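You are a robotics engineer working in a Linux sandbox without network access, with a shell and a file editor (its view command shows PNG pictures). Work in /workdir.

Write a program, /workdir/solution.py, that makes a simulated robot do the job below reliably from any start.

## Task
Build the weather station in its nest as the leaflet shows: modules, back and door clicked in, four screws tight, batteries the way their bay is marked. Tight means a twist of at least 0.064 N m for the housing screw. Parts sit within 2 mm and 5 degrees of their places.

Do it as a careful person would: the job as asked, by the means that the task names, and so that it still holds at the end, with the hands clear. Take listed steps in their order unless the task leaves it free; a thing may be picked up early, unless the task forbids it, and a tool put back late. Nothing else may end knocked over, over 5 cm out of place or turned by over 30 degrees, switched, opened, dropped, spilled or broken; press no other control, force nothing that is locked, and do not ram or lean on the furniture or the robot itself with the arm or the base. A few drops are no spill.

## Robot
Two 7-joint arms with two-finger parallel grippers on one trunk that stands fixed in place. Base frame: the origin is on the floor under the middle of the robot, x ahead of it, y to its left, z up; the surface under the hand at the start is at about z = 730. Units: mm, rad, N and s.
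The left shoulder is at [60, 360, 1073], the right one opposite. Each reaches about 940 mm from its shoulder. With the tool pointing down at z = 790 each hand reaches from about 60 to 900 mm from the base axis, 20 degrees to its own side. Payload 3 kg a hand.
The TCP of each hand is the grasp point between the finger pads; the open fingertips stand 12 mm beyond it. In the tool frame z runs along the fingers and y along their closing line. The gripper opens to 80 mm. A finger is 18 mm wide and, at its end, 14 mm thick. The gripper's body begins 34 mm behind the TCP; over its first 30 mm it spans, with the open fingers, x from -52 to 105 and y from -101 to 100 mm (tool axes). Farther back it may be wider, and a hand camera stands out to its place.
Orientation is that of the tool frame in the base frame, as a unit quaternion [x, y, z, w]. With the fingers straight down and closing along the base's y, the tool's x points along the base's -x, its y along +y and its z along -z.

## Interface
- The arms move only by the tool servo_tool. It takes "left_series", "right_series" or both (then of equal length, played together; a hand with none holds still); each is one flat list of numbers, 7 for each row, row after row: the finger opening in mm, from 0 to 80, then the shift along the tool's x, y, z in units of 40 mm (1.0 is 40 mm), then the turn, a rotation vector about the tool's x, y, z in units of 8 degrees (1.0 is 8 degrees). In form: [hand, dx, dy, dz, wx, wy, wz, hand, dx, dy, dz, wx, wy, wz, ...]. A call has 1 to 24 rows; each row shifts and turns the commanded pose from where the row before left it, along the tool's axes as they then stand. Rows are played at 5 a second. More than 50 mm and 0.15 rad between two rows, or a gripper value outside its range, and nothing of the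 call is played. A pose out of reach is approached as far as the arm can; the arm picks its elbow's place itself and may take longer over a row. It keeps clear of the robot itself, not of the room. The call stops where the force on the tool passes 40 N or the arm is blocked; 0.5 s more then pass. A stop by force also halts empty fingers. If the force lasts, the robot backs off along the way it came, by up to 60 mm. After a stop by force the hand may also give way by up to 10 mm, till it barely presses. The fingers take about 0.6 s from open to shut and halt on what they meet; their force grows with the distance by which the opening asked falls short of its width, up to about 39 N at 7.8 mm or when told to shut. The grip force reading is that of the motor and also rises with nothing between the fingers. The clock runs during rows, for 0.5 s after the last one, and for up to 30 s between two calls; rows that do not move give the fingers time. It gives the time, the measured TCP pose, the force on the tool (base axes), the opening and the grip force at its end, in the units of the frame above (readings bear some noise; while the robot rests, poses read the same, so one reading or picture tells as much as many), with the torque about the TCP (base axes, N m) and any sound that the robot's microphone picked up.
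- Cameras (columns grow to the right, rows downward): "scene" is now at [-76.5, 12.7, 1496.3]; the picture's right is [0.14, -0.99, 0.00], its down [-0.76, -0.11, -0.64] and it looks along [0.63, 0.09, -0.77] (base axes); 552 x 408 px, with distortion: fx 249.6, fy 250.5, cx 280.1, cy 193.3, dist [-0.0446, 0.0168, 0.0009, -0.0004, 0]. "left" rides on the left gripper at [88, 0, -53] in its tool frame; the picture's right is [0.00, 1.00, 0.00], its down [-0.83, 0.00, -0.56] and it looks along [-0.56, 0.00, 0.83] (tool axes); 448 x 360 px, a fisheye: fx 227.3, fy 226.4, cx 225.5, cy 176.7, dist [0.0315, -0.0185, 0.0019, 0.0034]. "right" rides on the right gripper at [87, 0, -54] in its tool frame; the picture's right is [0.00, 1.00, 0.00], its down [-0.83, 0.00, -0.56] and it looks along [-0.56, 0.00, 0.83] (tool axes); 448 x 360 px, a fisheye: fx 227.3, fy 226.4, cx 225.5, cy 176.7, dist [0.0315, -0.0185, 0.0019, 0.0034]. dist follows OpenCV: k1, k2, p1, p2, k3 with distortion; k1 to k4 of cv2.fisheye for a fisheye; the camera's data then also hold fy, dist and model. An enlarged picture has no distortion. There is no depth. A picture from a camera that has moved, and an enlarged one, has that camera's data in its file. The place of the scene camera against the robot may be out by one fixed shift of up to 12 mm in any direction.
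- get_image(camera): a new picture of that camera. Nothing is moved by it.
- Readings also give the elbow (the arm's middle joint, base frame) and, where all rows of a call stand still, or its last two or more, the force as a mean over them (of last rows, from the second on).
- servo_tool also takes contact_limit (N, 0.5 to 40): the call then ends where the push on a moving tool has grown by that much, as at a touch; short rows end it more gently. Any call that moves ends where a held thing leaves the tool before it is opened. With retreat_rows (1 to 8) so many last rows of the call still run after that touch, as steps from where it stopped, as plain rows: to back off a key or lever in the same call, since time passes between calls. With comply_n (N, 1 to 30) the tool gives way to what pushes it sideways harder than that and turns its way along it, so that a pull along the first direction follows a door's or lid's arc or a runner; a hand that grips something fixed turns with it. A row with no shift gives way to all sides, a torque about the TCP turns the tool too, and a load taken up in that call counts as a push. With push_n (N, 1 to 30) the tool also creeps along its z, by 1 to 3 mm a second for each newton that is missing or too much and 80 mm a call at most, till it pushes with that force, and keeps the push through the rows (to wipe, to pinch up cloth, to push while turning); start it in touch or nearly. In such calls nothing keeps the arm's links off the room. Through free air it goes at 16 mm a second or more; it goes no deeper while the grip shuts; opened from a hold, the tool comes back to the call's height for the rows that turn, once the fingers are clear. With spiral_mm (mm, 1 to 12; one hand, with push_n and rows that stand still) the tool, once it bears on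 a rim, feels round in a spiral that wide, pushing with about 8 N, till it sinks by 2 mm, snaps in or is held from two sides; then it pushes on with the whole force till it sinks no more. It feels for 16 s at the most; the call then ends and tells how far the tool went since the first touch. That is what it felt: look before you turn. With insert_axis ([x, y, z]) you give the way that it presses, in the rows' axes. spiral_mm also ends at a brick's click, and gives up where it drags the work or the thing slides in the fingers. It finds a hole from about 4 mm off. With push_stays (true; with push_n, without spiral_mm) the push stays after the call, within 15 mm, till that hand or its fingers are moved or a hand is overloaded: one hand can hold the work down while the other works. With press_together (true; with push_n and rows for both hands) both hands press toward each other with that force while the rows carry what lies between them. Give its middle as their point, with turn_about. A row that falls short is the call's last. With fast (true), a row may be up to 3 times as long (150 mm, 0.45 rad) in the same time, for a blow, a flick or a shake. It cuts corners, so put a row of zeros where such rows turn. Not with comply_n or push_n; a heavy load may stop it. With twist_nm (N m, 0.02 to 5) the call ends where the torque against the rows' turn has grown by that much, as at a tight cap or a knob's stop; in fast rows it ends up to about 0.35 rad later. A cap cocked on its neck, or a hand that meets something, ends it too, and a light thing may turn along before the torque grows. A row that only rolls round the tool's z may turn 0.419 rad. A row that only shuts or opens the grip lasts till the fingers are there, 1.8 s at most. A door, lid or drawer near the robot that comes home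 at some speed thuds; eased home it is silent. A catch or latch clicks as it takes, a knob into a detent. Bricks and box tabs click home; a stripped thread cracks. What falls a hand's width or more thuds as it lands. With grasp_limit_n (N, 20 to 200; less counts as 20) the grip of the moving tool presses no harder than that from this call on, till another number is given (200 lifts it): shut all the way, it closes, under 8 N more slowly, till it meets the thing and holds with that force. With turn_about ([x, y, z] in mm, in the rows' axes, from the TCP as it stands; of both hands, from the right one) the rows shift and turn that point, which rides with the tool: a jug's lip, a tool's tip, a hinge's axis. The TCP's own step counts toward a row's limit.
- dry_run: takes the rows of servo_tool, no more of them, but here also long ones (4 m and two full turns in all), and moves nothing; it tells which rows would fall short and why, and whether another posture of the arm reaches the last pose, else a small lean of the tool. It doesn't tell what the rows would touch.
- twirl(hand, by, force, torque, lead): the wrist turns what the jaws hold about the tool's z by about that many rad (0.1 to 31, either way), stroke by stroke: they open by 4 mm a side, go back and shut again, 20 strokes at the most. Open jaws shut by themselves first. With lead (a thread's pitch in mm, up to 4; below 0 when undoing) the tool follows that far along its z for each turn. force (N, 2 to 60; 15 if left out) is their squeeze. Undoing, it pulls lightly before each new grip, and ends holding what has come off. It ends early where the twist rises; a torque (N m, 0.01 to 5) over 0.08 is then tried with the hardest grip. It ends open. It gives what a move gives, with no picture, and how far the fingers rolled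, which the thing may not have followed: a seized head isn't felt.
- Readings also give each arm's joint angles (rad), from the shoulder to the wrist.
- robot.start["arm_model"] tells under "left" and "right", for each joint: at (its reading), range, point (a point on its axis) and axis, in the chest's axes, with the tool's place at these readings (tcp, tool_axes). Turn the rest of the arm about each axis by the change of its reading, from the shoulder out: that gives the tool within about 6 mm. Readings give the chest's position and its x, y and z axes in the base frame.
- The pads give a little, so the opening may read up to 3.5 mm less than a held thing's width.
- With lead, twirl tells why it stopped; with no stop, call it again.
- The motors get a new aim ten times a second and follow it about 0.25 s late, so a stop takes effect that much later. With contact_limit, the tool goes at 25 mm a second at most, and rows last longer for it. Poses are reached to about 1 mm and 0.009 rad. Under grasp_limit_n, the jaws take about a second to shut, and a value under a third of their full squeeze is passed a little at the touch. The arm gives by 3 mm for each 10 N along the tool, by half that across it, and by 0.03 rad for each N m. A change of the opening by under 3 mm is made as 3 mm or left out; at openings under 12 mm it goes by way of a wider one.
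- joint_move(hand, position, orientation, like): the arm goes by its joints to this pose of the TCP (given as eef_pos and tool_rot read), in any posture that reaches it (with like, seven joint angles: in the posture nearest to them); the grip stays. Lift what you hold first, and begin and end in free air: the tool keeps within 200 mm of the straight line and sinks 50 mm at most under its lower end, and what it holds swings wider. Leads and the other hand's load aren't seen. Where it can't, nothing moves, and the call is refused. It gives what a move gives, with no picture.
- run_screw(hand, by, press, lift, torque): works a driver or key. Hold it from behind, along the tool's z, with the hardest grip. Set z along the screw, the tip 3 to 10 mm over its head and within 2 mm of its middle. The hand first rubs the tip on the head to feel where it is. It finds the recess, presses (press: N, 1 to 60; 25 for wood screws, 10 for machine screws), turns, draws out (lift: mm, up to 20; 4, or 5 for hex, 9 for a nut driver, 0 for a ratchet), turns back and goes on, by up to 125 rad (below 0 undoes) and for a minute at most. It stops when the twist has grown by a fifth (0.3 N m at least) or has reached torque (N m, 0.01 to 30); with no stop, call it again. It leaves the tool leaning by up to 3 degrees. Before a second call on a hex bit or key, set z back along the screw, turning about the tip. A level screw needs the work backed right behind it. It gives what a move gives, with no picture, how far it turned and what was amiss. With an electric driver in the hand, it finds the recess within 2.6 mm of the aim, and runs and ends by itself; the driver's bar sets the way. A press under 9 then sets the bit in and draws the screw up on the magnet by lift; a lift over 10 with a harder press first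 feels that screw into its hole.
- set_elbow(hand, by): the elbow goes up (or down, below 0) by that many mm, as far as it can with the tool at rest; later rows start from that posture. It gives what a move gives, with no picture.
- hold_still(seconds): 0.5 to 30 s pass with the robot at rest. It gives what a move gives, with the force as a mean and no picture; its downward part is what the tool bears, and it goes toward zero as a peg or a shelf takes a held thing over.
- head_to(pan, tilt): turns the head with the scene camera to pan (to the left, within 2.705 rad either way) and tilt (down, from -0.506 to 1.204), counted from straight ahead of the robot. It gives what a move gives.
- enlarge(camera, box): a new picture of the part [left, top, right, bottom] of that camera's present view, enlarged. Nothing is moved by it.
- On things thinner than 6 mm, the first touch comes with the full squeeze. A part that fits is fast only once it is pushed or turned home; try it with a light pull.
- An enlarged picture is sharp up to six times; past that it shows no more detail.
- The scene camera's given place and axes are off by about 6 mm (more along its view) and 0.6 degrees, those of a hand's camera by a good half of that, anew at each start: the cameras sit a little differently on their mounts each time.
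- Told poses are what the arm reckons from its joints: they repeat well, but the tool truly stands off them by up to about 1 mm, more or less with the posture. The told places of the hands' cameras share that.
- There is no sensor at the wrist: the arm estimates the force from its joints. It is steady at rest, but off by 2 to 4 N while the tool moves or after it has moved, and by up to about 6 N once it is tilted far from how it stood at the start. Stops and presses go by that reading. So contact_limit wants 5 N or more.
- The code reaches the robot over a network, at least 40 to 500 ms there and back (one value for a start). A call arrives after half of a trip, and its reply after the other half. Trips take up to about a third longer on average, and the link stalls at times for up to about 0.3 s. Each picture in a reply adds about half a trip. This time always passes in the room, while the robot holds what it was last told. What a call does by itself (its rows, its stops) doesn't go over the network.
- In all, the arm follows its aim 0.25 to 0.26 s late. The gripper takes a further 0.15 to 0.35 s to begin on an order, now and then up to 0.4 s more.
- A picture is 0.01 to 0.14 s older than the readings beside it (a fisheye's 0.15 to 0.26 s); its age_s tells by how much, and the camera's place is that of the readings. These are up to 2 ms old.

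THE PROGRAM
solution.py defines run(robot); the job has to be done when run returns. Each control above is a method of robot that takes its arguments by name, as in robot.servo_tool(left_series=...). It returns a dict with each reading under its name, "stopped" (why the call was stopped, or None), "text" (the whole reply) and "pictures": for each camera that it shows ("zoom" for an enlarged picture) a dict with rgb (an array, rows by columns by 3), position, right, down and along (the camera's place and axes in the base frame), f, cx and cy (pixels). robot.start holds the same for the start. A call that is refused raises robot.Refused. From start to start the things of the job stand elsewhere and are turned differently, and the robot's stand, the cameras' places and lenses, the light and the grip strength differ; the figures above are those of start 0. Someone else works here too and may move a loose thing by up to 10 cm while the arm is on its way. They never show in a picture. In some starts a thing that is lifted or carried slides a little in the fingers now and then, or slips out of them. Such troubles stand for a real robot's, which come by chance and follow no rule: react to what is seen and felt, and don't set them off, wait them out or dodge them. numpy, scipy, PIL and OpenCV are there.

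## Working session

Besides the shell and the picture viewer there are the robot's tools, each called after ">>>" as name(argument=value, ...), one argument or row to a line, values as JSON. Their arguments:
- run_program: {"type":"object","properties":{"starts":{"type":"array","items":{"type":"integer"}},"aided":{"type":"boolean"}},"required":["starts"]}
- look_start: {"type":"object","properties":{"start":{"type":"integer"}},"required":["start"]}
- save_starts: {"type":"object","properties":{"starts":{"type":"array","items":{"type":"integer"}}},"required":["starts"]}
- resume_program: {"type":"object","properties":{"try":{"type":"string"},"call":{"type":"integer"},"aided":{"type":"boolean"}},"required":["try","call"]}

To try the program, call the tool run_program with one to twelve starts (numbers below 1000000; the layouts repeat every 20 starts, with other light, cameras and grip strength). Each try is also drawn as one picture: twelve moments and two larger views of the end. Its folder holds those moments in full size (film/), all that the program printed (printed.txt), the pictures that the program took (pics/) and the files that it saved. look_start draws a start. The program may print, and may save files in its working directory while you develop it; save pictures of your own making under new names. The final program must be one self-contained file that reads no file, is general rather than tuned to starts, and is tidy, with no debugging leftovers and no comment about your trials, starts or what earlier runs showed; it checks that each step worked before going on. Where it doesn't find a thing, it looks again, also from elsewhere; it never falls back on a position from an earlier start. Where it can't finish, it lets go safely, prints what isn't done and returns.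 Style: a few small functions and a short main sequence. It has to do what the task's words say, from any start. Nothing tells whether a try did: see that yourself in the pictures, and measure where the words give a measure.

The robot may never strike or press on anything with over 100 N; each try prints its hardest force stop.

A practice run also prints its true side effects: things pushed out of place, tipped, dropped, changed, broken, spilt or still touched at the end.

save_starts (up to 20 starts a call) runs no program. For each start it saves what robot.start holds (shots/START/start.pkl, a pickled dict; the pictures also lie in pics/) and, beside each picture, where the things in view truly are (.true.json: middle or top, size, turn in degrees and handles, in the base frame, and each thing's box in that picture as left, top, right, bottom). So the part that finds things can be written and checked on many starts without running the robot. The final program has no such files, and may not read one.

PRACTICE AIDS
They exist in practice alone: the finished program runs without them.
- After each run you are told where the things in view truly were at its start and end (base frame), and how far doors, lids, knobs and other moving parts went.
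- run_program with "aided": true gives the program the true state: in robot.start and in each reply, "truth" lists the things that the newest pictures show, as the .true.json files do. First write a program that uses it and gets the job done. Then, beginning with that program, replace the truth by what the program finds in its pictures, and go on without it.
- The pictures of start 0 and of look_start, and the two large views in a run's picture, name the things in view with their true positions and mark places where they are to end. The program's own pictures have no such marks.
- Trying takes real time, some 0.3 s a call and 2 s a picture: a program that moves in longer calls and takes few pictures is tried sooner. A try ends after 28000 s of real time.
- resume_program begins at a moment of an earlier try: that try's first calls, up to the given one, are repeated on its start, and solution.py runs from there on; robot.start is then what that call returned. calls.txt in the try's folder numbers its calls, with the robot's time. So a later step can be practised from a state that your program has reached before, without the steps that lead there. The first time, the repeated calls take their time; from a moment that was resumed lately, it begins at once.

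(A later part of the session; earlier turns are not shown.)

```bash
cd /workdir && cat src/e_robot.py src/d_parts.py
```

```text
# ------------------------------------------------- the robot

TIP = 12.0
TABLE = 730.0
MAT = TABLE + 8
CLEAR = TABLE + 63


def camera_of(picture):
    camera = at(*picture["position"])
    camera[:3, :3] = Rotation.from_matrix(np.c_[picture["right"], picture["down"], picture["along"]]).as_matrix()
    return camera


class Camera:
    """carrier gives the told pose of what the camera rides on.

    Told poses are put right by a correction in the camera's frame, and a shift that the carrier shares."""

    def __init__(self, robot, name, carrier):
        self.robot, self.name, self.carrier = robot, name, carrier
        self.lens = robot.get_image(camera=name)["pictures"][name]
        self.mount = inv(carrier()) @ camera_of(self.lens)
        self.shift, self.correction = np.eye(4), np.eye(4)
        self.gain = balance(self.lens["rgb"])

    def look(self, points, margin):
        """An enlarged view of these points, and of margin mm round them."""
        seen = apply(inv(self.shift @ self.carrier() @ self.mount @ self.correction), np.atleast_2d(points))
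        distance = norm(seen, axis=1, keepdims=True)
        if self.lens.get("model") == "fisheye":
            rays = seen[:, :2] / norm(seen[:, :2], axis=1, keepdims=True) * np.arccos(seen[:, 2:] / distance)
        else:
            rays = seen[:, :2] / seen[:, 2:]
        centre, size = np.array([self.lens["cx"], self.lens["cy"]]), np.array(self.lens["rgb"].shape[1::-1])
        low = np.clip(centre + self.lens["f"] * (rays - margin / distance).min(0), 0, size - 40)
        high = np.clip(centre + self.lens["f"] * (rays + margin / distance).max(0), low + 40, size)
        picture = self.robot.enlarge(camera=self.name, box=[int(v) for v in (*low, *high)])["pictures"]["zoom"]
        return View(tones(balanced(picture["rgb"], self.gain)), self.shift @ camera_of(picture) @ self.correction,
                    picture["f"], (picture["cx"], picture["cy"]))


@dataclass
class Load:
    """A held part, and its pose in the tool frame: now, and as it was gripped."""
    part: Part
    grip: Grip
    pose: np.ndarray
    gripped: np.ndarray = None

    @property
    def slip(self):
        """Where the fingertips ought to be on the part, seen from where they are."""
        return at(z=-TIP) @ self.pose @ self.grip.tips

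    @property
    def on_end(self):
        """Whether it is held so that it would topple if it were set down."""
        return self.part is driver and self.grip.role == "fit"

    def corners(self):
        return apply(self.pose, corners_of(self.part.shape))


class Arm:
    def __init__(self, cell, name, side):
        self.cell, self.name, self.side = cell, name, side
        self.shoulder = np.array([60, 360 * side, 1073])
        self.camera = Camera(cell.robot, name, self.told_pose)
        self.jaws, self.load, self.posture = min(self.width, 80), None, None

    def reading(self, name):
        return self.cell.reply[f"{self.name}_{name}"]

    def told_pose(self):
        pose = at(*self.reading("eef_pos"))
        pose[:3, :3] = Rotation.from_quat(self.reading("tool_rot")).as_matrix()
        return pose

    @property
    def pose(self):
        return self.camera.shift @ self.told_pose()

    @property
    def width(self):
        return self.reading("opening")

    @property
    def other(self):
        return self.cell.arms[self.side > 0]

    @property
    def wound_up(self):
        """Whether the shoulder's joints have drifted far from the posture that they first had at home."""
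        return bool(self.posture) and abs(self.reading("joint angles")[2] - self.posture[2]) > 0.6

    @property
    def wrist(self):
        """How far the wrist is turned from the middle of its range, counted as a yaw."""
        return self.side * (np.degrees(self.reading("joint angles")[6]) + 45)

    def bearing(self, tool):
        dx, dy, _ = tool[:3, 3] - self.shoulder
        return np.degrees(np.arctan2(dy, dx))

    def easy_yaw(self, tool):
        """The yaw in the middle of the wrist's range, with the tool at this place."""
        return self.bearing(tool) - 45 * self.side

    def twist(self, tool):
        return abs(wrap(yaw_of(tool) - self.easy_yaw(tool)))

    def stretch(self, tool):
        """How far the arm's wrist is from its shoulder."""
        wrist = apply(tool, [0, 0, -207]) - self.shoulder
        along = wrist @ tool[:3, 2]
        return np.hypot(along, norm(wrist - along * tool[:3, 2]) - 88)

    def outline(self):
        """Corners of the fingertips, then points round the gripper's body."""
        body = rect(104, 202) + rect(104, 70) + rect(50, 60, 80)
        return np.vstack([prism("", rect(18, self.jaws + 28), TIP).corners, prism("", body, -34).corners])

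    def reaches(self, tool, margin=0):
        """Whether the tool gets there, clear of the mat, the walls, and the leaflet and tall boxes behind the mat."""
        x, y, z = (apply(tool, self.outline()) - (*self.cell.station[:2, 3], TABLE)).T
        room = np.minimum(195 + 0.78 * z, 212 + np.maximum(y + 405, 0)) - margin
        return 220 < self.stretch(tool) < 712 and (x < room).all() and abs(y + 40).max() < 650 and z[4:].min() > 16

    def within_reach(self, tool):
        """That pose, moved toward the middle of the arm's room till the tool gets there."""
        inward = np.r_[(430, 250 * self.side) - tool[:2, 3], 0]
        nearer = [at(*inward * share) @ tool for share in np.linspace(0, 1, 100)]
        return next((tool for tool in nearer if self.reaches(tool, 15)), nearer[-1])

    def overhang(self, tool):
        """How far the hand, turned like this, and its load hang below the TCP."""
        corners = np.vstack([self.outline(), self.load.corners()]) if self.load else self.outline()
        return -(corners @ tool[2, :3]).min()

    def clear_height(self, tool):
        return CLEAR + self.overhang(tool)

    def over(self, tool):
        """That pose, raised to the height at which hand and load clear the work."""
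        return at(z=self.clear_height(tool) - tool[2, 3]) @ tool

    def play(self, rows, **options):
        series = [float(value) for row in rows for value in (self.jaws, *row)]
        return self.cell.call("servo_tool", **{self.name + "_series": series}, **options)

    def move(self, *goals, unwind=False):
        """Goes through these poses in straight lines; with unwind, to the last one the wrist's easy way round."""
        def station(pose, yaw_near):
            lean, yaw = lean_and_yaw(pose @ DOWN)
            return np.r_[pose[:3, 3], lean[:2], wrap(yaw, yaw_near)]

        path = [station(self.pose, self.easy_yaw(self.pose) + self.wrist)]
        for goal in goals:
            end = station(goal, path[-1][5])
            if unwind and abs(end[5] - self.easy_yaw(goal)) > 186:
                end = station(goal, self.easy_yaw(goal))
            way = end - path[-1]
            rows = int(max(norm(way[:3]) / 45, (norm(way[3:5]) + abs(way[5])) / 8.3)) + 1
            path += list(np.linspace(path[-1], end, rows + 1)[1:])
        poses = [at(*p[:3]) @ turn(*p[3:5]) @ turn(z=p[5]) @ DOWN for p in path]
        steps = [inv(a) @ b for a, b in zip(poses, poses[1:])]
        rows = [np.r_[step[:3, 3] / 40, rotvec(step) / 8] for step in steps] + [np.zeros(6)] * min(len(steps), 3)
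        options = dict(contact_limit=30) if self.cell.wary else {}
        for k in range(0, len(rows), 24):
            if stopped := self.play(rows[k:k + 24], **options)["stopped"]:
                self.cell.wary |= "force" in stopped
                raise Trouble(f"the {self.name} hand was stopped: {stopped}")

    def is_at(self, goal):
        error = inv(goal) @ self.pose
        return norm(error[:3, 3]) < 4 and norm(rotvec(error)) < 2

    def go(self, *goals, unwind=False):
        """Moves, and makes sure that the hand arrives."""
        self.move(*goals, unwind=unwind)
        for _ in range(4):
            if not self.is_at(goals[-1]):
                self.move(goals[-1])
        if not self.is_at(goals[-1]):
            raise Trouble(f"the {self.name} hand fell short of its aim")

    def rise(self):
        if (missing := self.clear_height(self.pose) - self.pose[2, 3]) > 5:
            self.go(at(z=missing) @ self.pose)

    def in_the_open(self, tool):
        """That pose, moved away from what stands behind the work, and with a load also from the bench's edge."""
        x = tool[0, 3] - self.cell.station[0, 3]
        return at(x=np.clip(x, -100 if self.load else None, 95) - x) @ tool

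    def fly(self, goal):
        """Goes to a pose over the top of the work; far moves and turns are made in the open."""
        self.rise()
        start, level = self.pose, max(self.clear_height(self.pose), self.clear_height(goal), goal[2, 3])
        path = [at(z=max(level - start[2, 3], 0)) @ start, at(z=level - goal[2, 3]) @ goal, goal]
        if norm(rotvec(inv(start) @ goal)) > 10 or norm((goal - start)[:2, 3]) > 80 or self.twist(goal) > 150:
            path[1:2] = map(self.in_the_open, path)
        self.go(*[b for a, b in zip([start] + path, path) if not np.allclose(a, b)] or [goal], unwind=True)

    def travel(self, goal):
        if not self.other.load:
            self.other.park()
        self.fly(goal)

    def park(self):
        """Takes the hand out of the way, a load not beyond the mat, and unwinds the shoulder there."""
        home = self.in_the_open(hand_at((380, (330 if self.load else 520) * self.side, 950), -30 * self.side))
        if not self.is_at(home):
            self.fly(home)
        self.posture = self.posture or list(self.reading("joint angles"))
        if self.wound_up:
            with contextlib.suppress(self.cell.robot.Refused):
                self.cell.call("joint_move", hand=self.name, position=self.reading("eef_pos"),
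                               orientation=self.reading("tool_rot"), like=self.posture)

    def lower(self, goal, start, up=UP):
        """Goes in short steps from start mm before the goal to it; gives how far before it the hand was held up."""
        self.go(at(*up * start) @ goal)
        for height in np.linspace(start, 0, int(start / 3.5) + 2)[1:]:
            self.move(at(*up * height) @ goal)
            left = (self.pose - goal)[:3, 3] @ up
            if left > height + 2:
                break
        if left > height + 1:
            self.move(at(*up * (left - height)) @ self.pose)
        return left

    def press(self):
        """Pushes harder by steps till a catch clicks, easing off whatever would drag the work sideways."""
        start = self.pose
        for options in [dict(push_n=force) for force in (8, 14, 20, 25, 30, 30)] + [{}, {}]:
            if not self.cell.clicked:
                force = np.array(self.reading("contact_force"))
                dx, dy, _ = ((start - self.pose)[:3, 3] + 0.15 * force) @ start[:3, :3]
                self.play([np.array([dx, dy, 0 if options else 1.2, 0, 0, 0]) / 40] + [np.zeros(6)] * 5, **options)

    def roll(self, angle, step):
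        rows = int(abs(angle) / step) + 1
        self.play([np.array([0, 0, 0, 0, 0, angle / rows / 8])] * rows)

    def grip(self, jaws):
        self.jaws = jaws
        self.play([np.zeros(6)])

    def holds(self):
        return bool(self.load) and self.width > 0.6

    def close_on(self, part, grip, pose):
        """Shuts the fingers, which centre the part and square it up, and notes how it then lies in them."""
        self.grip(0)
        slip = Load(part, grip, inv(self.pose) @ pose).slip
        held = at(slip[0, 3], 0, slip[2, 3] + TIP) @ turn(y=rotvec(slip)[1]) @ inv(grip.tips)
        self.load = Load(part, grip, held, held)
        if not max(0.75 * grip.width - 1, 0.6) < self.width < grip.opening - 6:
            self.release()
            raise Trouble(f"the {part.name} was not gripped")

    def release(self):
        self.load = None
        self.grip(min(self.width + 10, 80))

    def look(self, points, margin):
        view = self.camera.look(points, margin)
        view.hide(fingers(self.width), self.pose)
        return view

    def check_load(self, *details):
        """Measures how the part really lies in the fingers, looking closely at these points of it.

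        Tells whether that is known; of a tiny part, which shows little, the grip itself tells enough."""
        load, shape = self.load, self.load.part.shape
        if not self.holds():
            raise Trouble(f"the {load.part.name} has slipped out")
        views = [self.look(apply(self.pose @ load.pose, points), 12) for points in (corners_of(shape), *details)]
        for view in views:
            view.camera = self.camera.mount @ self.camera.correction
        slides = [at(), at(z=5), at(z=10), turn(x=2), turn(x=-2), turn(y=4), turn(y=-4), turn(y=12), turn(y=-12)]
        guesses = [load.gripped] + [slide @ load.pose for slide in slides if not is_tiny(shape)]
        pose, quality = best_fit(views, shape, guesses, np.array([0.4, 0.2, 1.2, 0.4, 2, 0.6]))
        if clear := quality > (0.5 if is_tiny(shape) else 0.35):
            load.pose = pose
        return clear or is_tiny(shape)


class Cell:
    """The robot, and what it knows of the workplace."""

    def __init__(self, robot):
        self.robot, self.clicked, self.wary, self.placing = robot, False, False, None
        self.station = self.origin = at(570, 0, TABLE + 15)
        self.seated, self.blocked, self.last_seen, self.first_taken = [], [], {}, {}
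        self.call("head_to", pan=0, tilt=0.8)
        self.head = Camera(robot, "scene", at)
        self.arms = [Arm(self, "left", 1), Arm(self, "right", -1)]

    @property
    def latched(self):
        """Whether a catch has clicked since the part in work was last brought to its seat."""
        return bool(self.placing) and self.clicked

    def call(self, tool, **arguments):
        self.reply = getattr(self.robot, tool)(**arguments)
        self.clicked |= "snap" in self.reply["text"]
        return self.reply

    def park(self):
        for arm in sorted(self.arms, key=lambda arm: -arm.pose[2, 3]):
            arm.park()
# ------------------------------------------------- how each part is handled

@dataclass
class Grip:
    """Where the fingertips go on a part, to "fit" it, to "pass" it to the other hand, or only to "shift" it.

    width is the opening that is read in the hold; slack, how much higher the fingers may be held up."""
    role: str
    tips: np.ndarray
    width: float
    opening: float
    slack: float = 2.0


def fitting(point, yaw, width, frame=np.eye(4)):
    """A grip from above, with the hand either way round."""
    return [Grip("fit", frame @ hand_at(point, yaw + flip), width, min(width + 11, 80)) for flip in (0, 180)]


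def tipped(along, tilt):
    """The level frame at this point of the z axis of a part that lies tipped about its x."""
    return at(z=along) @ turn(x=-tilt)


def passing(tilt, along, depth, width, yaws=(-90,)):
    """A grip from above on a tipped part, which leaves room for the grip that fits it."""
    return [Grip("pass", tipped(along, tilt) @ hand_at((0, 0, -depth), yaw), width, width + 11, 1.5) for yaw in yaws]


def resting(shape, *tilts):
    """The shape's poses over the origin of a level top, tipped about its x by these angles."""
    outlines = [apply(turn(x=tilt), corners_of(shape))[:, 1:] for tilt in tilts]
    return [(shape, at(0, -(yz.min(0) + yz.max(0))[0] / 2, -yz[:, 1].min()) @ turn(x=tilt))
            for yz, tilt in zip(outlines, tilts)]


@dataclass
class Part:
    """stop: how far over its seat the part is let go; slack: how much higher it may be held up and yet be in.

    spin: the smallest turn about its z that leaves it the same.
    rests: the ways it may be laid out, each with what is then seen; tumbles: further ways after a fall."""
    name: str
    shape: list
    grips: list
    stop: float
    slack: float
    spin: int = 360
    rests: list = None
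    tumbles: tuple = ()


glass = Part("display glass", GLASS, fitting((0, -4.7, 0.5), 90, 42.2), 10, 1.7)
backlight = Part("backlight", BACKLIGHT, fitting((0, -4.7, 0.5), 90, 42.2), 7, 1.7)
speaker = Part("speaker", SPEAKER,
               fitting((0, 0, 9.2), 0, 13) + passing(119, -5, 7, 25) + passing(180, 4, 0, 25),
               0, 2.1, spin=30, tumbles=(119, 180))
board = Part("main board", BOARD, fitting((0, 26, 3), 90, 17.2), 0, 2)
keys = Part("key block", KEYS,
            fitting((0, 0, 6), 90, 38.7) + passing(90, -5, 4, 38.7) + passing(180, 8, 0, 11, (0,)),
            0, 1.7, spin=180, tumbles=(90, 180))
radio = Part("radio module", RADIO,
             fitting((0, 0, 5), 90, 29) + passing(90, -5.8, 6, 29) + passing(-90, -5.8, 6, 29, (90,))
             + passing(180, 6, 0, 17, (0, 180)),
             1, 1.4, tumbles=(90, -90, 180))
pressure = Part("pressure module", PRESSURE,
                fitting((0, 0, 5.4), 90, 13.2) + passing(90, -5.5, 5, 13.2) + passing(180, 3, 0, 13.2, (0,)),
                1, 1.4, spin=90, rests=resting(PRESSURE, 0, 90), tumbles=(180,))
back = Part("back", BACK, fitting((0, 10, 10), 90, 71), 1.5, 0.9)
screw = Part("screw", SCREW,
             fitting((0, 0, 11.8), 90, 6) + passing(80, -2, 1.2, 2) + passing(180, 7, 0, 2, (0,)),
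             4, 2.4, spin=30, rests=[(RACKED, at(z=4))] + resting(SCREW, 80), tumbles=(0, 180))
battery = Part("battery", BATTERY, fitting((0, 0, -1.8), 90, 12.8, tipped(0, 90)),
               15.3, 1.5, rests=resting(BATTERY, 90))
door = Part("battery door", DOOR, fitting((0, 0, 2.6), 90, 2), 1.3, 1.5, spin=180)
driver = Part("screwdriver", DRIVER, fitting((0, 0, 162.5), 90, 33.2) + passing(86.5, 126, 12, 28),
              0, 0, spin=90, rests=resting(DRIVER, 86.5))


@dataclass
class Base:
    """What a part is fitted to, and its pose in the station."""
    shape: list
    pose: np.ndarray


@dataclass
class Seat:
    """A part's pose on its base, and where the fingertips are when they have clicked it home."""
    part: Part
    base: Base
    pose: np.ndarray
    press: np.ndarray = None


IN_FRONT, ON_BOARD, IN_BACK = Base(FRONT, at()), Base(BOARD, at(0, -3.15, 12.2)), Base(BACK, at(z=11))
HOUSING_SEATS = [
    Seat(glass, IN_FRONT, at(0, 15, 3.5)),
    Seat(backlight, IN_FRONT, at(0, 15, 6.5)),
    Seat(speaker, IN_FRONT, at(0, -96, 4)),
    Seat(board, IN_FRONT, ON_BOARD.pose),
    Seat(keys, ON_BOARD, at(0, 1, 1.6)),
    Seat(radio, ON_BOARD, at(0, -28, 1.6), hand_at((0, -28, 13.6), 90)),
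    Seat(pressure, ON_BOARD, at(0, -55.9, 1.6), hand_at((0, -55.9, 13.6), 90)),
    Seat(back, IN_FRONT, IN_BACK.pose, hand_at((0, 20, 35), 90))]
SCREW_SEATS = [Seat(screw, IN_BACK, at(*hole, 12)) for hole in HOLES]
DOOR_SEAT = Seat(door, IN_BACK, at(0, 66.6, 21.7), hand_at((0, 66.6, 27.7), 0))
BAY_X, BAY_Y = (-9.1, 9.1), 66.5
```

```bash
cd /workdir && cat src/a_poses.py src/b_shapes.py src/c_vision.py
```

```text
import contextlib
import copy
import itertools
from dataclasses import dataclass

import cv2
import numpy as np
from scipy.ndimage import gaussian_filter1d
from scipy.spatial.transform import Rotation

inv, norm = np.linalg.inv, np.linalg.norm


class Trouble(Exception):
    """A step did not work out, and may be tried again."""


class Lost(Exception):
    """The job can't go on."""


# ------------------------------------------------- poses: 4x4, in mm and degrees

def at(x=0.0, y=0.0, z=0.0):
    T = np.eye(4)
    T[:3, 3] = x, y, z
    return T


def turn(x=0.0, y=0.0, z=0.0):
    """A rotation, given by its rotation vector."""
    T = np.eye(4)
    T[:3, :3] = Rotation.from_rotvec([x, y, z], degrees=True).as_matrix()
    return T


def nudge(six):
    return at(*six[:3]) @ turn(*six[3:])


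def rotvec(T):
    return Rotation.from_matrix(T[:3, :3]).as_rotvec(degrees=True)


def apply(T, points):
    return np.asarray(points, float) @ T[:3, :3].T + T[:3, 3]


def wrap(angle, middle=0.0):
    return (angle - middle + 180) % 360 - 180 + middle


def lean_and_yaw(T):
    """Splits a rotation into a yaw and a following lean about a level axis."""
    axis = np.cross([0, 0, 1], T[:3, 2])
    lean = axis / (norm(axis) + 1e-9) * np.degrees(np.arctan2(norm(axis), T[2, 2]))
    rest = turn(*-lean) @ T
    return lean, np.degrees(np.arctan2(rest[1, 0], rest[0, 0]))


def yaw_of(tool):
    return lean_and_yaw(tool @ DOWN)[1]


def hand_at(point, yaw):
    """The tool pointing down; at yaw 0 it closes along y, its camera toward the robot."""
    return at(*point) @ turn(z=yaw) @ DOWN


DOWN = turn(y=180)
UP = np.array([0.0, 0.0, 1.0])


# ------------------------------------------------- what things look like
# A shape is a list of convex solids of one colour each. Its frame is the station's (y along
# it toward the battery bay, z up), with the origin in the middle of its underside.

COLOURS = dict(black=(44, 44, 46), grey=(90, 88, 89), white=(213, 215, 216), steel=(144, 146, 147),
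               brass=(172, 170, 149), copper=(184, 134, 85), orange=(137, 79, 46), red=(166, 80, 79),
               pink=(230, 173, 189), yellow=(230, 186, 92), green=(48, 100, 63), blue=(54, 77, 144),
               zinc=(112, 118, 130), nickel=(125, 123, 120), cream=(216, 212, 200), mat=(125, 162, 195),
               wood=(218, 190, 152), mirror=(np.nan,) * 3)
SPREADS = dict(black=(0.3, 0.25), white=(0.2, 0.08), nickel=(0.22, 0.1), cream=(0.16, 0.08), mat=(0.4, 0.065),
               wood=(0.4, 0.065))
BENCH = "mat", "wood", "cream"


@dataclass
class Solid:
    colour: str
    corners: np.ndarray


def prism(colour, outline, *levels):
    return Solid(colour, np.array([(x, y, z) for z in levels for x, y in outline], float))


def lathe(colour, *rings, squareness=2.0):
    """A round solid, or a squarish one, through rings of (radius, z)."""
    section = np.array(disc(1)) / norm(disc(1), squareness, axis=1, keepdims=True)
    return Solid(colour, np.array([(x, y, z) for radius, z in rings for x, y in radius * section]))


def tin(outline, bottom, top):
    """A metal body: its sides mirror what is near, so only its top has a known look."""
    return [prism("mirror", outline, bottom, top), prism("steel", outline, top)]


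def rect(width, length, x=0.0, y=0.0):
    return [(x + i * width / 2, y + j * length / 2) for i in (-1, 1) for j in (-1, 1)]


def disc(radius, x=0.0, y=0.0):
    return [(x + radius * np.cos(a), y + radius * np.sin(a)) for a in np.arange(24) * np.pi / 12]


def mirrored(half):
    return [(side * x, y) for x, y in half for side in (-1, 1)]


def socket(colour, width, length, y):
    """The four walls on the board round a module of this size."""
    walls = [rect(width + 4, 1.5, 0, y + side * (length / 2 + 1.25)) for side in (-1, 1)]
    walls += [rect(1.5, length + 4, side * (width / 2 + 1.25), y) for side in (-1, 1)]
    return [prism(colour, wall, 1.6, 5.3) for wall in walls]


def corners_of(shape):
    return np.vstack([solid.corners for solid in shape])


HOLES = [(-28, -96), (28, -96), (-18, 106), (18, 106)]
CASE = mirrored([(6, -117.4), (17, -116.1), (29, -113.4), (40.5, -109.3), (42.3, -106.3), (29.3, 112.2),
                 (28.2, 116.2), (23, 117.5)])
PANEL = mirrored([(24.9, -76.8), (17.4, 76.8)])

FRONT = ([prism("grey", CASE, 3, 13.7)] + [prism("grey", disc(3.8, *hole), 14, 31.9) for hole in HOLES]
         + [prism("yellow", disc(2.85, *hole), 31.9) for hole in HOLES])
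NEST = [prism("white", rect(111, 259), -2.6, 0)] + FRONT
FLOOR = [prism("black", rect(130, 1600, -273), -15)]
GLASS = [prism("mirror", PANEL, 0, 3), prism("black", PANEL, 3), prism("pink", rect(42.2, 5.2, 0, -71.6), 3),
         prism("white", rect(14.1, 30.1, 0, -35), 3)]
BACKLIGHT = [prism("white", PANEL, 0, 3), prism("yellow", rect(43.8, 6.1, 0, -74.2), 3)]
SPEAKER = [prism("brass", disc(13), 0, 2.8), *tin(disc(7.4), 2.8, 13), prism("black", disc(4.9), 13)]
BOARD = [prism("green", rect(55, 146), 0, 1.6), prism("black", rect(12, 12, 0, 55), 1.6, 2.4),
         *socket("white", 14, 14, -56), *socket("white", 30, 18, -28.1), *socket("black", 40, 12, 1),
         *tin(rect(18, 18, 0, 26), 1.6, 11.5)]
PRESSURE = [prism("black", rect(13.8, 13.8), 0, 7.8), prism("red", rect(13.8, 13.8), 7.8, 9.3),
            *tin(disc(3), 9.3, 11.5)]
RADIO = [prism("black", rect(29.8, 17.8), 0, 6.2), prism("blue", rect(29.8, 17.8), 6.2, 7.7),
         *tin(rect(11, 10, -6.5), 7.7, 10.8), prism("mirror", rect(6, 17, 9), 7.7, 14)]
KEYS = [prism("orange", rect(39.4, 11.8), 0, 12.6)] + [prism("orange", rect(6, 6, 9.75 * k - 14.6), 12.6, 20.5)
                                                       for k in range(4)]
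BACK = [prism("grey", CASE, 0, 22.2), prism("white", rect(34.1, 50.2, 0, -51.9), 24),
        prism("black", rect(39, 59.8, 0, 67), 24)] + [prism("black", disc(2.3, *hole), 24) for hole in HOLES]
SCREW = [lathe("zinc", (1.15, 0), (1.9, 0.9), (1.9, 11.8)), lathe("zinc", (3.5, 11.8), (3.5, 15), (2.8, 16))]
RACKED = [prism("nickel", disc(1.9), 7, 11.8), Solid("nickel", SCREW[1].corners)]
BATTERY = [prism("black", disc(7.1), -24.6, 7.7), prism("copper", disc(7.1), 7.7, 23.1),
           prism("mirror", disc(7.1), -24.6), prism("mirror", disc(7.1), 23.1), prism("mirror", disc(2.7), 23.1, 25.3)]
DOOR = [prism("grey", rect(37.8, 58.9), 0, 2), prism("grey", rect(2.5, 24), 2, 6)]
DRIVER = [lathe("black", (0.6, 0), (2.6, 4), (2.6, 14)), prism("steel", disc(2.75), 14, 103),
          lathe("yellow", (11, 103), (12.4, 106), (12.6, 112), (12.3, 126), squareness=2.6),
          lathe("grey", (12.3, 126), (15.5, 145), (15.9, 155), (15.9, 187), squareness=2.6),
          lathe("yellow", (15.9, 187), (15.7, 196), (12.2, 201), (7, 203), squareness=2.6)]


def fingers(opening):
    """What the hand itself hides from its camera, in the tool frame."""
    pads = [rect(19, 16, 0, side * (opening / 2 + 7.5)) for side in (-1, 1)]
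    arms = [rect(24, 36, 0, side * (opening / 2 + 23)) for side in (-1, 1)]
    return ([prism("black", pad, -8, 12.5) for pad in pads] + [prism("steel", arm, -34, -6) for arm in arms]
            + [prism("steel", rect(40, 200), -40, -33)])
# ------------------------------------------------- seeing

def tones(rgb):
    """Log brightness and two colour contrasts, which a change of light alters little."""
    r, g, b = np.moveaxis(np.log(np.asarray(rgb, np.float32) / 255 + 0.1), -1, 0)
    return np.stack([(r + g + b) / 3, r - g, (r + g) / 2 - b], -1)


def likeness(image, colour):
    """From 0 to 1. A colour spreads in brightness and in tint; nothing is darker than black or brighter than white."""
    tone = tones(COLOURS[colour])
    light, tint = SPREADS.get(colour, (0.35, 0.08 + 0.2 * norm(tone[1:])))
    off = np.clip(image, np.float32([-1.3, -9, -9]), np.float32([-0.06, 9, 9])) - tone
    return np.exp(-0.5 * ((off / np.float32([light, tint, tint])) ** 2).sum(-1))


def bareness(image, *colours):
    return np.max([likeness(image, colour) for colour in colours], axis=0)


def balance(rgb):
    """The gains that make the mat, the bluest large thing in a picture, look as it should."""
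    mat = rgb[tones(rgb)[..., 2] <= np.percentile(tones(rgb)[..., 2], 3)]
    for _ in range(2):
        mat = rgb[likeness(tones(rgb * (COLOURS["mat"] / np.median(mat, axis=0))), "mat") > 0.5]
    return COLOURS["mat"] / np.median(mat, axis=0)


def balanced(rgb, gain):
    """A colour channel that was driven to its limit is taken to be as bright as any."""
    return np.where(rgb > 245, (rgb * gain).max(-1, keepdims=True), rgb * gain)


def patch(middle, half, grain):
    """A level, square grid of points."""
    offsets = np.arange(-int(half / grain), int(half / grain) + 1) * grain
    return np.dstack(np.broadcast_arrays(offsets, -offsets[:, None], 0)) + middle


class View:
    """A pinhole picture with the pose of its camera; what can't be seen in it is NaN."""

    def __init__(self, image, camera, f, centre):
        self.image, self.camera, self.f, self.centre = image, camera, f, np.array(centre)

    def project(self, points, camera=None):
        seen = apply(inv(self.camera if camera is None else camera), points)
        return seen[..., :2] / np.maximum(seen[..., 2:], 5) * self.f + self.centre

    def grain_at(self, points):
        """Millimetres a pixel at that one of the points which is most in view."""
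        middlemost = norm(self.project(points) - np.array(self.image.shape[1::-1]) / 2, axis=1).argmin()
        return max(apply(inv(self.camera), points[middlemost])[2], 50) / self.f

    def sample(self, pixels):
        return cv2.remap(self.image, pixels.astype(np.float32), None, cv2.INTER_LINEAR, borderValue=(np.nan,) * 3)

    def draw(self, shape, pose):
        """Gives for each pixel the index of the solid in it (or -1), and the solids' outlines from far to near."""
        level = apply(inv(pose), self.camera[:3, 3])[2]
        away = [max(solid.corners[:, 2].min() - level, level - solid.corners[:, 2].max()) for solid in shape]
        index, outlines = np.full(self.image.shape[:2], -1, np.int16), {}
        for k in np.argsort(np.negative(away), kind="stable"):
            pixels = self.project(apply(pose, shape[k].corners)).astype(np.float32)
            hull = cv2.convexHull(pixels, returnPoints=False)[:, 0]
            cv2.fillConvexPoly(index, np.rint(pixels[hull] * 16).astype(np.int32), int(k), shift=4)
            outlines[k] = shape[k].corners[hull]
        return index, outlines

    def hide(self, shape, pose):
        hidden = (self.draw(shape, pose)[0] >= 0).astype(np.uint8)
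        self.image[cv2.dilate(hidden, np.ones((5, 5))) > 0] = np.nan

    def from_above(self, middle, half, grain):
        """The view redrawn true to scale (grain in mm a pixel) for the level square round middle."""
        grid, n = patch(middle, half, grain), int(half / grain)
        dx, dy, height = self.camera[:3, 3] - middle
        camera = at(*self.camera[:3, 3]) @ turn(x=180)
        return View(self.sample(self.project(grid)), camera, height / grain, (n + dx / grain, n - dy / grain))


def extent(shape):
    """The middle of a shape and its radius about it."""
    corners = corners_of(shape)
    middle = (corners.min(0) + corners.max(0)) / 2
    return middle, norm(corners - middle, axis=1).max()


def is_long(shape):
    return extent(shape)[1] > 45


def is_tiny(shape):
    return extent(shape)[1] < 10


def resemblance(like, index, shape):
    """For each place in the likeness maps: how well all colours of the drawn shape stand out there, and
    its silhouette from the bare bench."""
    around = cv2.dilate((index >= 0).astype(np.uint8), np.ones((7, 7))) > 0

    def contrast(image, mask):
        stencil = mask / mask.sum() - (around & ~mask) / (around & ~mask).sum()
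        return np.maximum(cv2.matchTemplate(image, np.float32(stencil), cv2.TM_CCORR), 0)

    colours = np.array([solid.colour for solid in shape] + [""])[index]
    masks = {colour: colours == colour for colour in set(like) - {"mirror"} if (colours == colour).sum() > 24}
    weights = {colour: mask.sum() ** 0.3 for colour, mask in masks.items()}
    mean = sum(weights[c] * np.log(contrast(like[c], masks[c]) + 0.04) for c in masks) / sum(weights.values())
    return np.cbrt(np.exp(2 * mean) * (contrast(like["thing"], index >= 0) + 0.15))


def peaks(scores, poses, grain):
    """Gives (score, pose) of the best places in score maps, one map for each of the poses."""
    best, half = scores.max(0), len(scores[0]) // 2
    rows, columns = np.nonzero((best == cv2.dilate(best, np.ones((31, 31)))) & (best > 0.17))
    return [(best[r, c], at((c - half) * grain, (half - r) * grain) @ poses[scores[:, r, c].argmax()])
            for r, c in zip(rows, columns)]


def search(view, shape, poses, reach):
    """Slides the shape level by up to reach from each of the poses, and tells where its colours match."""
    middle, radius = extent(shape)
    spot, grain = apply(poses[0], middle), max(radius / 22, 0.55)
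    small, large = view.from_above(spot, 26 * grain, grain), view.from_above(spot, reach + 26 * grain, grain)
    like = {solid.colour: np.nan_to_num(likeness(large.image, solid.colour)) for solid in shape}
    like["thing"] = np.nan_to_num(1 - bareness(large.image, *BENCH[:2 if "white" in like else 3]))
    return peaks(np.array([resemblance(like, small.draw(shape, pose)[0], shape) for pose in poses]), poses, grain)


def creases(image, faint):
    """The direction of the edge in each pixel, as a vector of twice its angle; a faint edge gives a short one."""
    gx, gy = (cv2.Sobel(np.nan_to_num(np.float32(image)), cv2.CV_32F, *order) for order in ((1, 0), (0, 1)))
    return np.dstack([gx * gx - gy * gy, 2 * gx * gy]) / (gx * gx + gy * gy + faint ** 2)[..., None]


def trace(view, shape, poses, reach, grain=0.8):
    """Like search, but by the run of the edges alone: for a thing that lies on its own colour."""
    middle, radius = extent(shape)
    small, large = (view.from_above(apply(poses[0], middle), radius + more, grain) for more in (3, reach + 3))
    seen = cv2.GaussianBlur(creases(large.image[..., 0], 0.07), (0, 0), 1)
    drawn = [creases(cv2.GaussianBlur(np.float32(small.draw(shape, pose)[0]), (0, 0), 0.7), 1) for pose in poses]
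    scores = [cv2.matchTemplate(seen, stencil, cv2.TM_CCORR) / norm(stencil, axis=2).sum() for stencil in drawn]
    return peaks(np.array(scores), poses, grain)


def aloneness(view, shape, pose):
    """From 0 to 1: how bare the bench is in a band just outside the shape.

    A tiny one must instead stand out from a band that is even, whatever it lies on, and not be white print."""
    outside = view.draw(shape, pose)[0] < 0
    gap = cv2.distanceTransform(np.uint8(outside), cv2.DIST_L2, 3) * view.grain_at(apply(pose, corners_of(shape)))
    band = view.image[(abs(gap - 2.5) < 1) & np.isfinite(view.image[..., 0])]
    if not len(band) or outside.all():
        return 0.0
    if not is_tiny(shape):
        return np.sqrt(np.mean(bareness(band, *BENCH) > 0.3))
    ground, inside = np.median(band, axis=0), view.image[~outside]
    even = np.mean(norm((band - ground) / (0.25, 0.06, 0.06), axis=1) < 1)
    distinct = np.mean(norm((inside - ground) / (0.15, 0.06, 0.06), axis=1) > 1)
    printed = np.mean((inside[:, 0] > ground[0] + 0.1) & (bareness(inside, "white", "cream") > 0.3))
    return even * min(distinct, 1.6 - 2 * printed)


def outline_points(view, shape, pose, spacing):
    """Points on the visible outlines, with their outward normals and the tones expected on either side."""
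    index, outlines = view.draw(shape, pose)
    points, tangents, owners = [], [], []
    for k, corners in outlines.items():
        if shape[k].colour != "mirror":
            loop = np.vstack([corners, corners[:1]])
            steps = np.diff(loop, axis=0)
            way = np.r_[0, np.cumsum(norm(steps, axis=1))]
            marks = np.arange(spacing / 2, way[-1], spacing)
            points.append(np.stack([np.interp(marks, way, axis) for axis in loop.T], 1))
            tangents.append(steps[np.searchsorted(way, marks) - 1])
            owners += [k] * len(marks)
    points, owners = np.vstack(points), np.array(owners, int)
    pixels = view.project(apply(pose, points))
    along = view.project(apply(pose, points + np.vstack(tangents) / 1000)) - pixels
    normals = along[:, ::-1] * [1, -1] / (norm(along, axis=1, keepdims=True) + 1e-9)
    inside, outside = (index[tuple(np.clip(np.rint(pixels + s * normals), 0, np.array(index.shape[::-1]) - 1)
                                   .astype(int).T[::-1])] for s in (-1.5, 2))
    order = np.r_[np.argsort(list(outlines)), -1]
    tone = np.vstack([tones([COLOURS[solid.colour] for solid in shape]), [np.nan] * 3])
    keep = (inside == owners) & (order[outside] < order[owners]) & (tone[outside] != tone[owners]).any(1)
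    return points[keep], normals[keep], tone[owners][keep], tone[outside][keep]


@dataclass
class Edges:
    """Points of a shape, and the lines in a picture on which they were found."""
    view: View
    points: np.ndarray
    normals: np.ndarray
    found: np.ndarray
    grain: float
    sought: int

    def misfit(self, pose, camera=None):
        return ((self.view.project(apply(pose, self.points), camera) - self.found) * self.normals).sum(1) * self.grain

    def hits(self, pose):
        return (abs(self.misfit(pose)) < 0.25 + self.grain / 2).sum()


def find_edges(view, shape, pose, reach):
    """Looks up to reach mm to either side of the shape's outlines for the step in tone that belongs there."""
    grain = view.grain_at(apply(pose, corners_of(shape)))
    points, normals, inside, outside = outline_points(view, shape, pose, 4 * grain)
    if not len(points):
        return Edges(view, points, normals, normals, grain, 0)
    span = int(reach / grain) + 4
    across, pixels = np.arange(-span, span + 1), view.project(apply(pose, points))
    lines = pixels[:, None] + across[:, None] * normals[:, None]
    profiles = sum(view.sample(lines + s * normals[:, None, ::-1] * [1, -1]) for s in (-1.3, 0, 1.3)) / 3
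    seen = np.isfinite(profiles[:, span - 3:span + 4]).all((1, 2))
    contrast = np.where(np.isnan(outside), profiles[:, -3:].mean(1), outside) - inside
    contrast /= norm(contrast, axis=1, keepdims=True) + 1e-6
    slope = np.nan_to_num((gaussian_filter1d(profiles, 1, axis=1, order=1, truncate=2.5) * contrast[:, None]).sum(2))
    left, mid, right = slope[:, :-2], slope[:, 1:-1], slope[:, 2:]
    foreign = np.nan_to_num(norm(np.roll(profiles, 3, axis=1) - inside[:, None], axis=2), nan=1)
    trust = np.exp(-(across / span) ** 2) / (1 + (2 * foreign) ** 2)
    merit = (mid > left) * (mid >= right) * (mid > 0.02) * np.sqrt(abs(mid)) * trust[:, 1:-1]
    rows = np.nonzero(seen & (merit.max(1) > 0))[0]
    peak = rows, merit[rows].argmax(1)
    offset = across[1:-1][peak[1]] + (right - left)[peak] / (4 * mid - 2 * left - 2 * right)[peak]
    return Edges(view, points[rows], normals[rows], pixels[rows] + offset[:, None] * normals[rows], grain, seen.sum())


def solve(misfits, start, freedom, reach):
    """Least squares in which stray misfits count little, and each picture as much as twelve good to 0.15 mm."""
    for _ in range(4):
        now = misfits(start)
        weights = np.hstack([np.sqrt(12 / max(len(m), 50) / (1 + (4 * m / reach) ** 2)) / 0.15 for m in now])
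        slopes = [(np.hstack(misfits(start + step)) - np.hstack(now)) / 0.001 for step in np.eye(len(start)) * 0.001]
        start = start - np.linalg.lstsq(np.vstack([(slopes * weights).T, np.diag(1 / freedom)]),
                                        np.r_[np.hstack(now) * weights, start / freedom], rcond=None)[0]
    return start


def fit(views, shape, guess, freedom, reaches=(4, 3, 2, 1.2, 0.8, 0.8)):
    """The pose whose outlines suit the views best, and the share of them that is really seen there.

    freedom tells how far the guess may be out in base x, y, z and about them."""
    pivot = at(*apply(guess, extent(shape)[0]))
    six = np.zeros(6)

    def posed(six):
        return pivot @ nudge(six) @ inv(pivot) @ guess

    for reach in reaches:
        edges = [find_edges(view, shape, posed(six), reach) for view in views]
        six = solve(lambda six: [e.misfit(posed(six)) for e in edges], six, freedom, reach)
    return posed(six), sum(e.hits(posed(six)) for e in edges) / max(sum(e.sought for e in edges), 20)


def agreement(views, shape, pose):
    """From 0 to 1: whether the views show the shape's colours where they belong, and each with its outline."""
    drawn = [(view.image, view.draw(shape, pose)[0]) for view in views]
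    like = np.hstack([likeness(image[index == k], solid.colour)
                      for image, index in drawn for k, solid in enumerate(shape)])
    counts = []
    for colour in {solid.colour for solid in shape} - {"mirror"}:
        singled = [solid if solid.colour == colour else Solid("mirror", solid.corners) for solid in shape]
        edges = [find_edges(view, singled, pose, 0.8) for view in views]
        counts.append(np.sum([(e.hits(pose), e.sought) for e in edges], axis=0) + (0.5, 1))
    hits, sought = np.transpose(counts)
    outlined = np.exp(np.average(np.log(hits / sought), weights=np.sqrt(sought)))
    return outlined * min((like > 0.1).sum() / (0.7 * np.isfinite(like).sum() + 1), 1)


def best_fit(views, shape, guesses, freedom, enough=0.65):
    """The fit from the first guess that turns out well enough; a later one must be clearly better to count."""
    best = guesses[0], 0.0
    for guess in guesses:
        if best[1] < enough and (new := fit(views, shape, guess, freedom))[1] > best[1] + 0.08:
            best = new
    return best


def best_match(view, shape, poses, reach):
    if not (matches := search(view, shape, poses, reach)):
        raise Trouble("it is not to be seen")
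    return max(matches, key=lambda match: match[0])[1]


def share_of(views, points, *colours):
    """The share of these points that some view shows in one of the colours, or that none shows at all."""
    shown = np.vstack([view.sample(view.project(points)[None]) for view in views])
    return 1 - np.mean(np.fmax.reduce(bareness(shown, *colours)) < 0.3)


def find_inserts(view, station):
    """The station's brass inserts, each taken to be the middle of the yellow within 17 mm of where it should be."""
    points, found = [], []
    for hole in HOLES:
        pixels = view.project(apply(station, patch((*hole, 32), 17, 0.5)))
        yellow = view.sample(pixels)[..., 2] > 0.4
        if yellow.sum() > 15:
            points += [(*hole, 32)] * 2
            found += [np.median(pixels[yellow], axis=0)] * 2
    normals = np.tile(np.eye(2), (len(points) // 2, 1))
    return Edges(view, np.reshape(points, (-1, 3)), normals, np.reshape(found, (-1, 2)), 150 / view.f, 0)


def calibrate(views, station):
    """The correction to a hand camera's told pose, and the station's pose, from views all round the station."""
    told = [view.camera for view in views]
    freedom = np.array([5, 5, 5, 0.4, 0.4, 0.4, 20, 20, 0.01, 0.1, 0.1, 5])
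    twelve = np.zeros(12)

    def misfits(twelve):
        return [e.misfit(station @ nudge(twelve[6:]), camera @ nudge(twelve[:6])) for e, camera in zip(edges, told)]

    for count, reach in [(4, 40), (8, 20), (12, 10), (12, 5), (12, 1.5), (12, 1.2), (12, 0.8)]:
        pose = station @ nudge(twelve[6:])
        for view, camera in zip(views, told):
            view.camera = camera @ nudge(twelve[:6])
        edges = [find_inserts(view, pose) if reach > 2 else find_edges(view, FRONT, pose, reach)
                 for view in views[:count]]
        twelve = solve(misfits, twelve, freedom, reach)
    return nudge(twelve[:6]), station @ nudge(twelve[6:])
```

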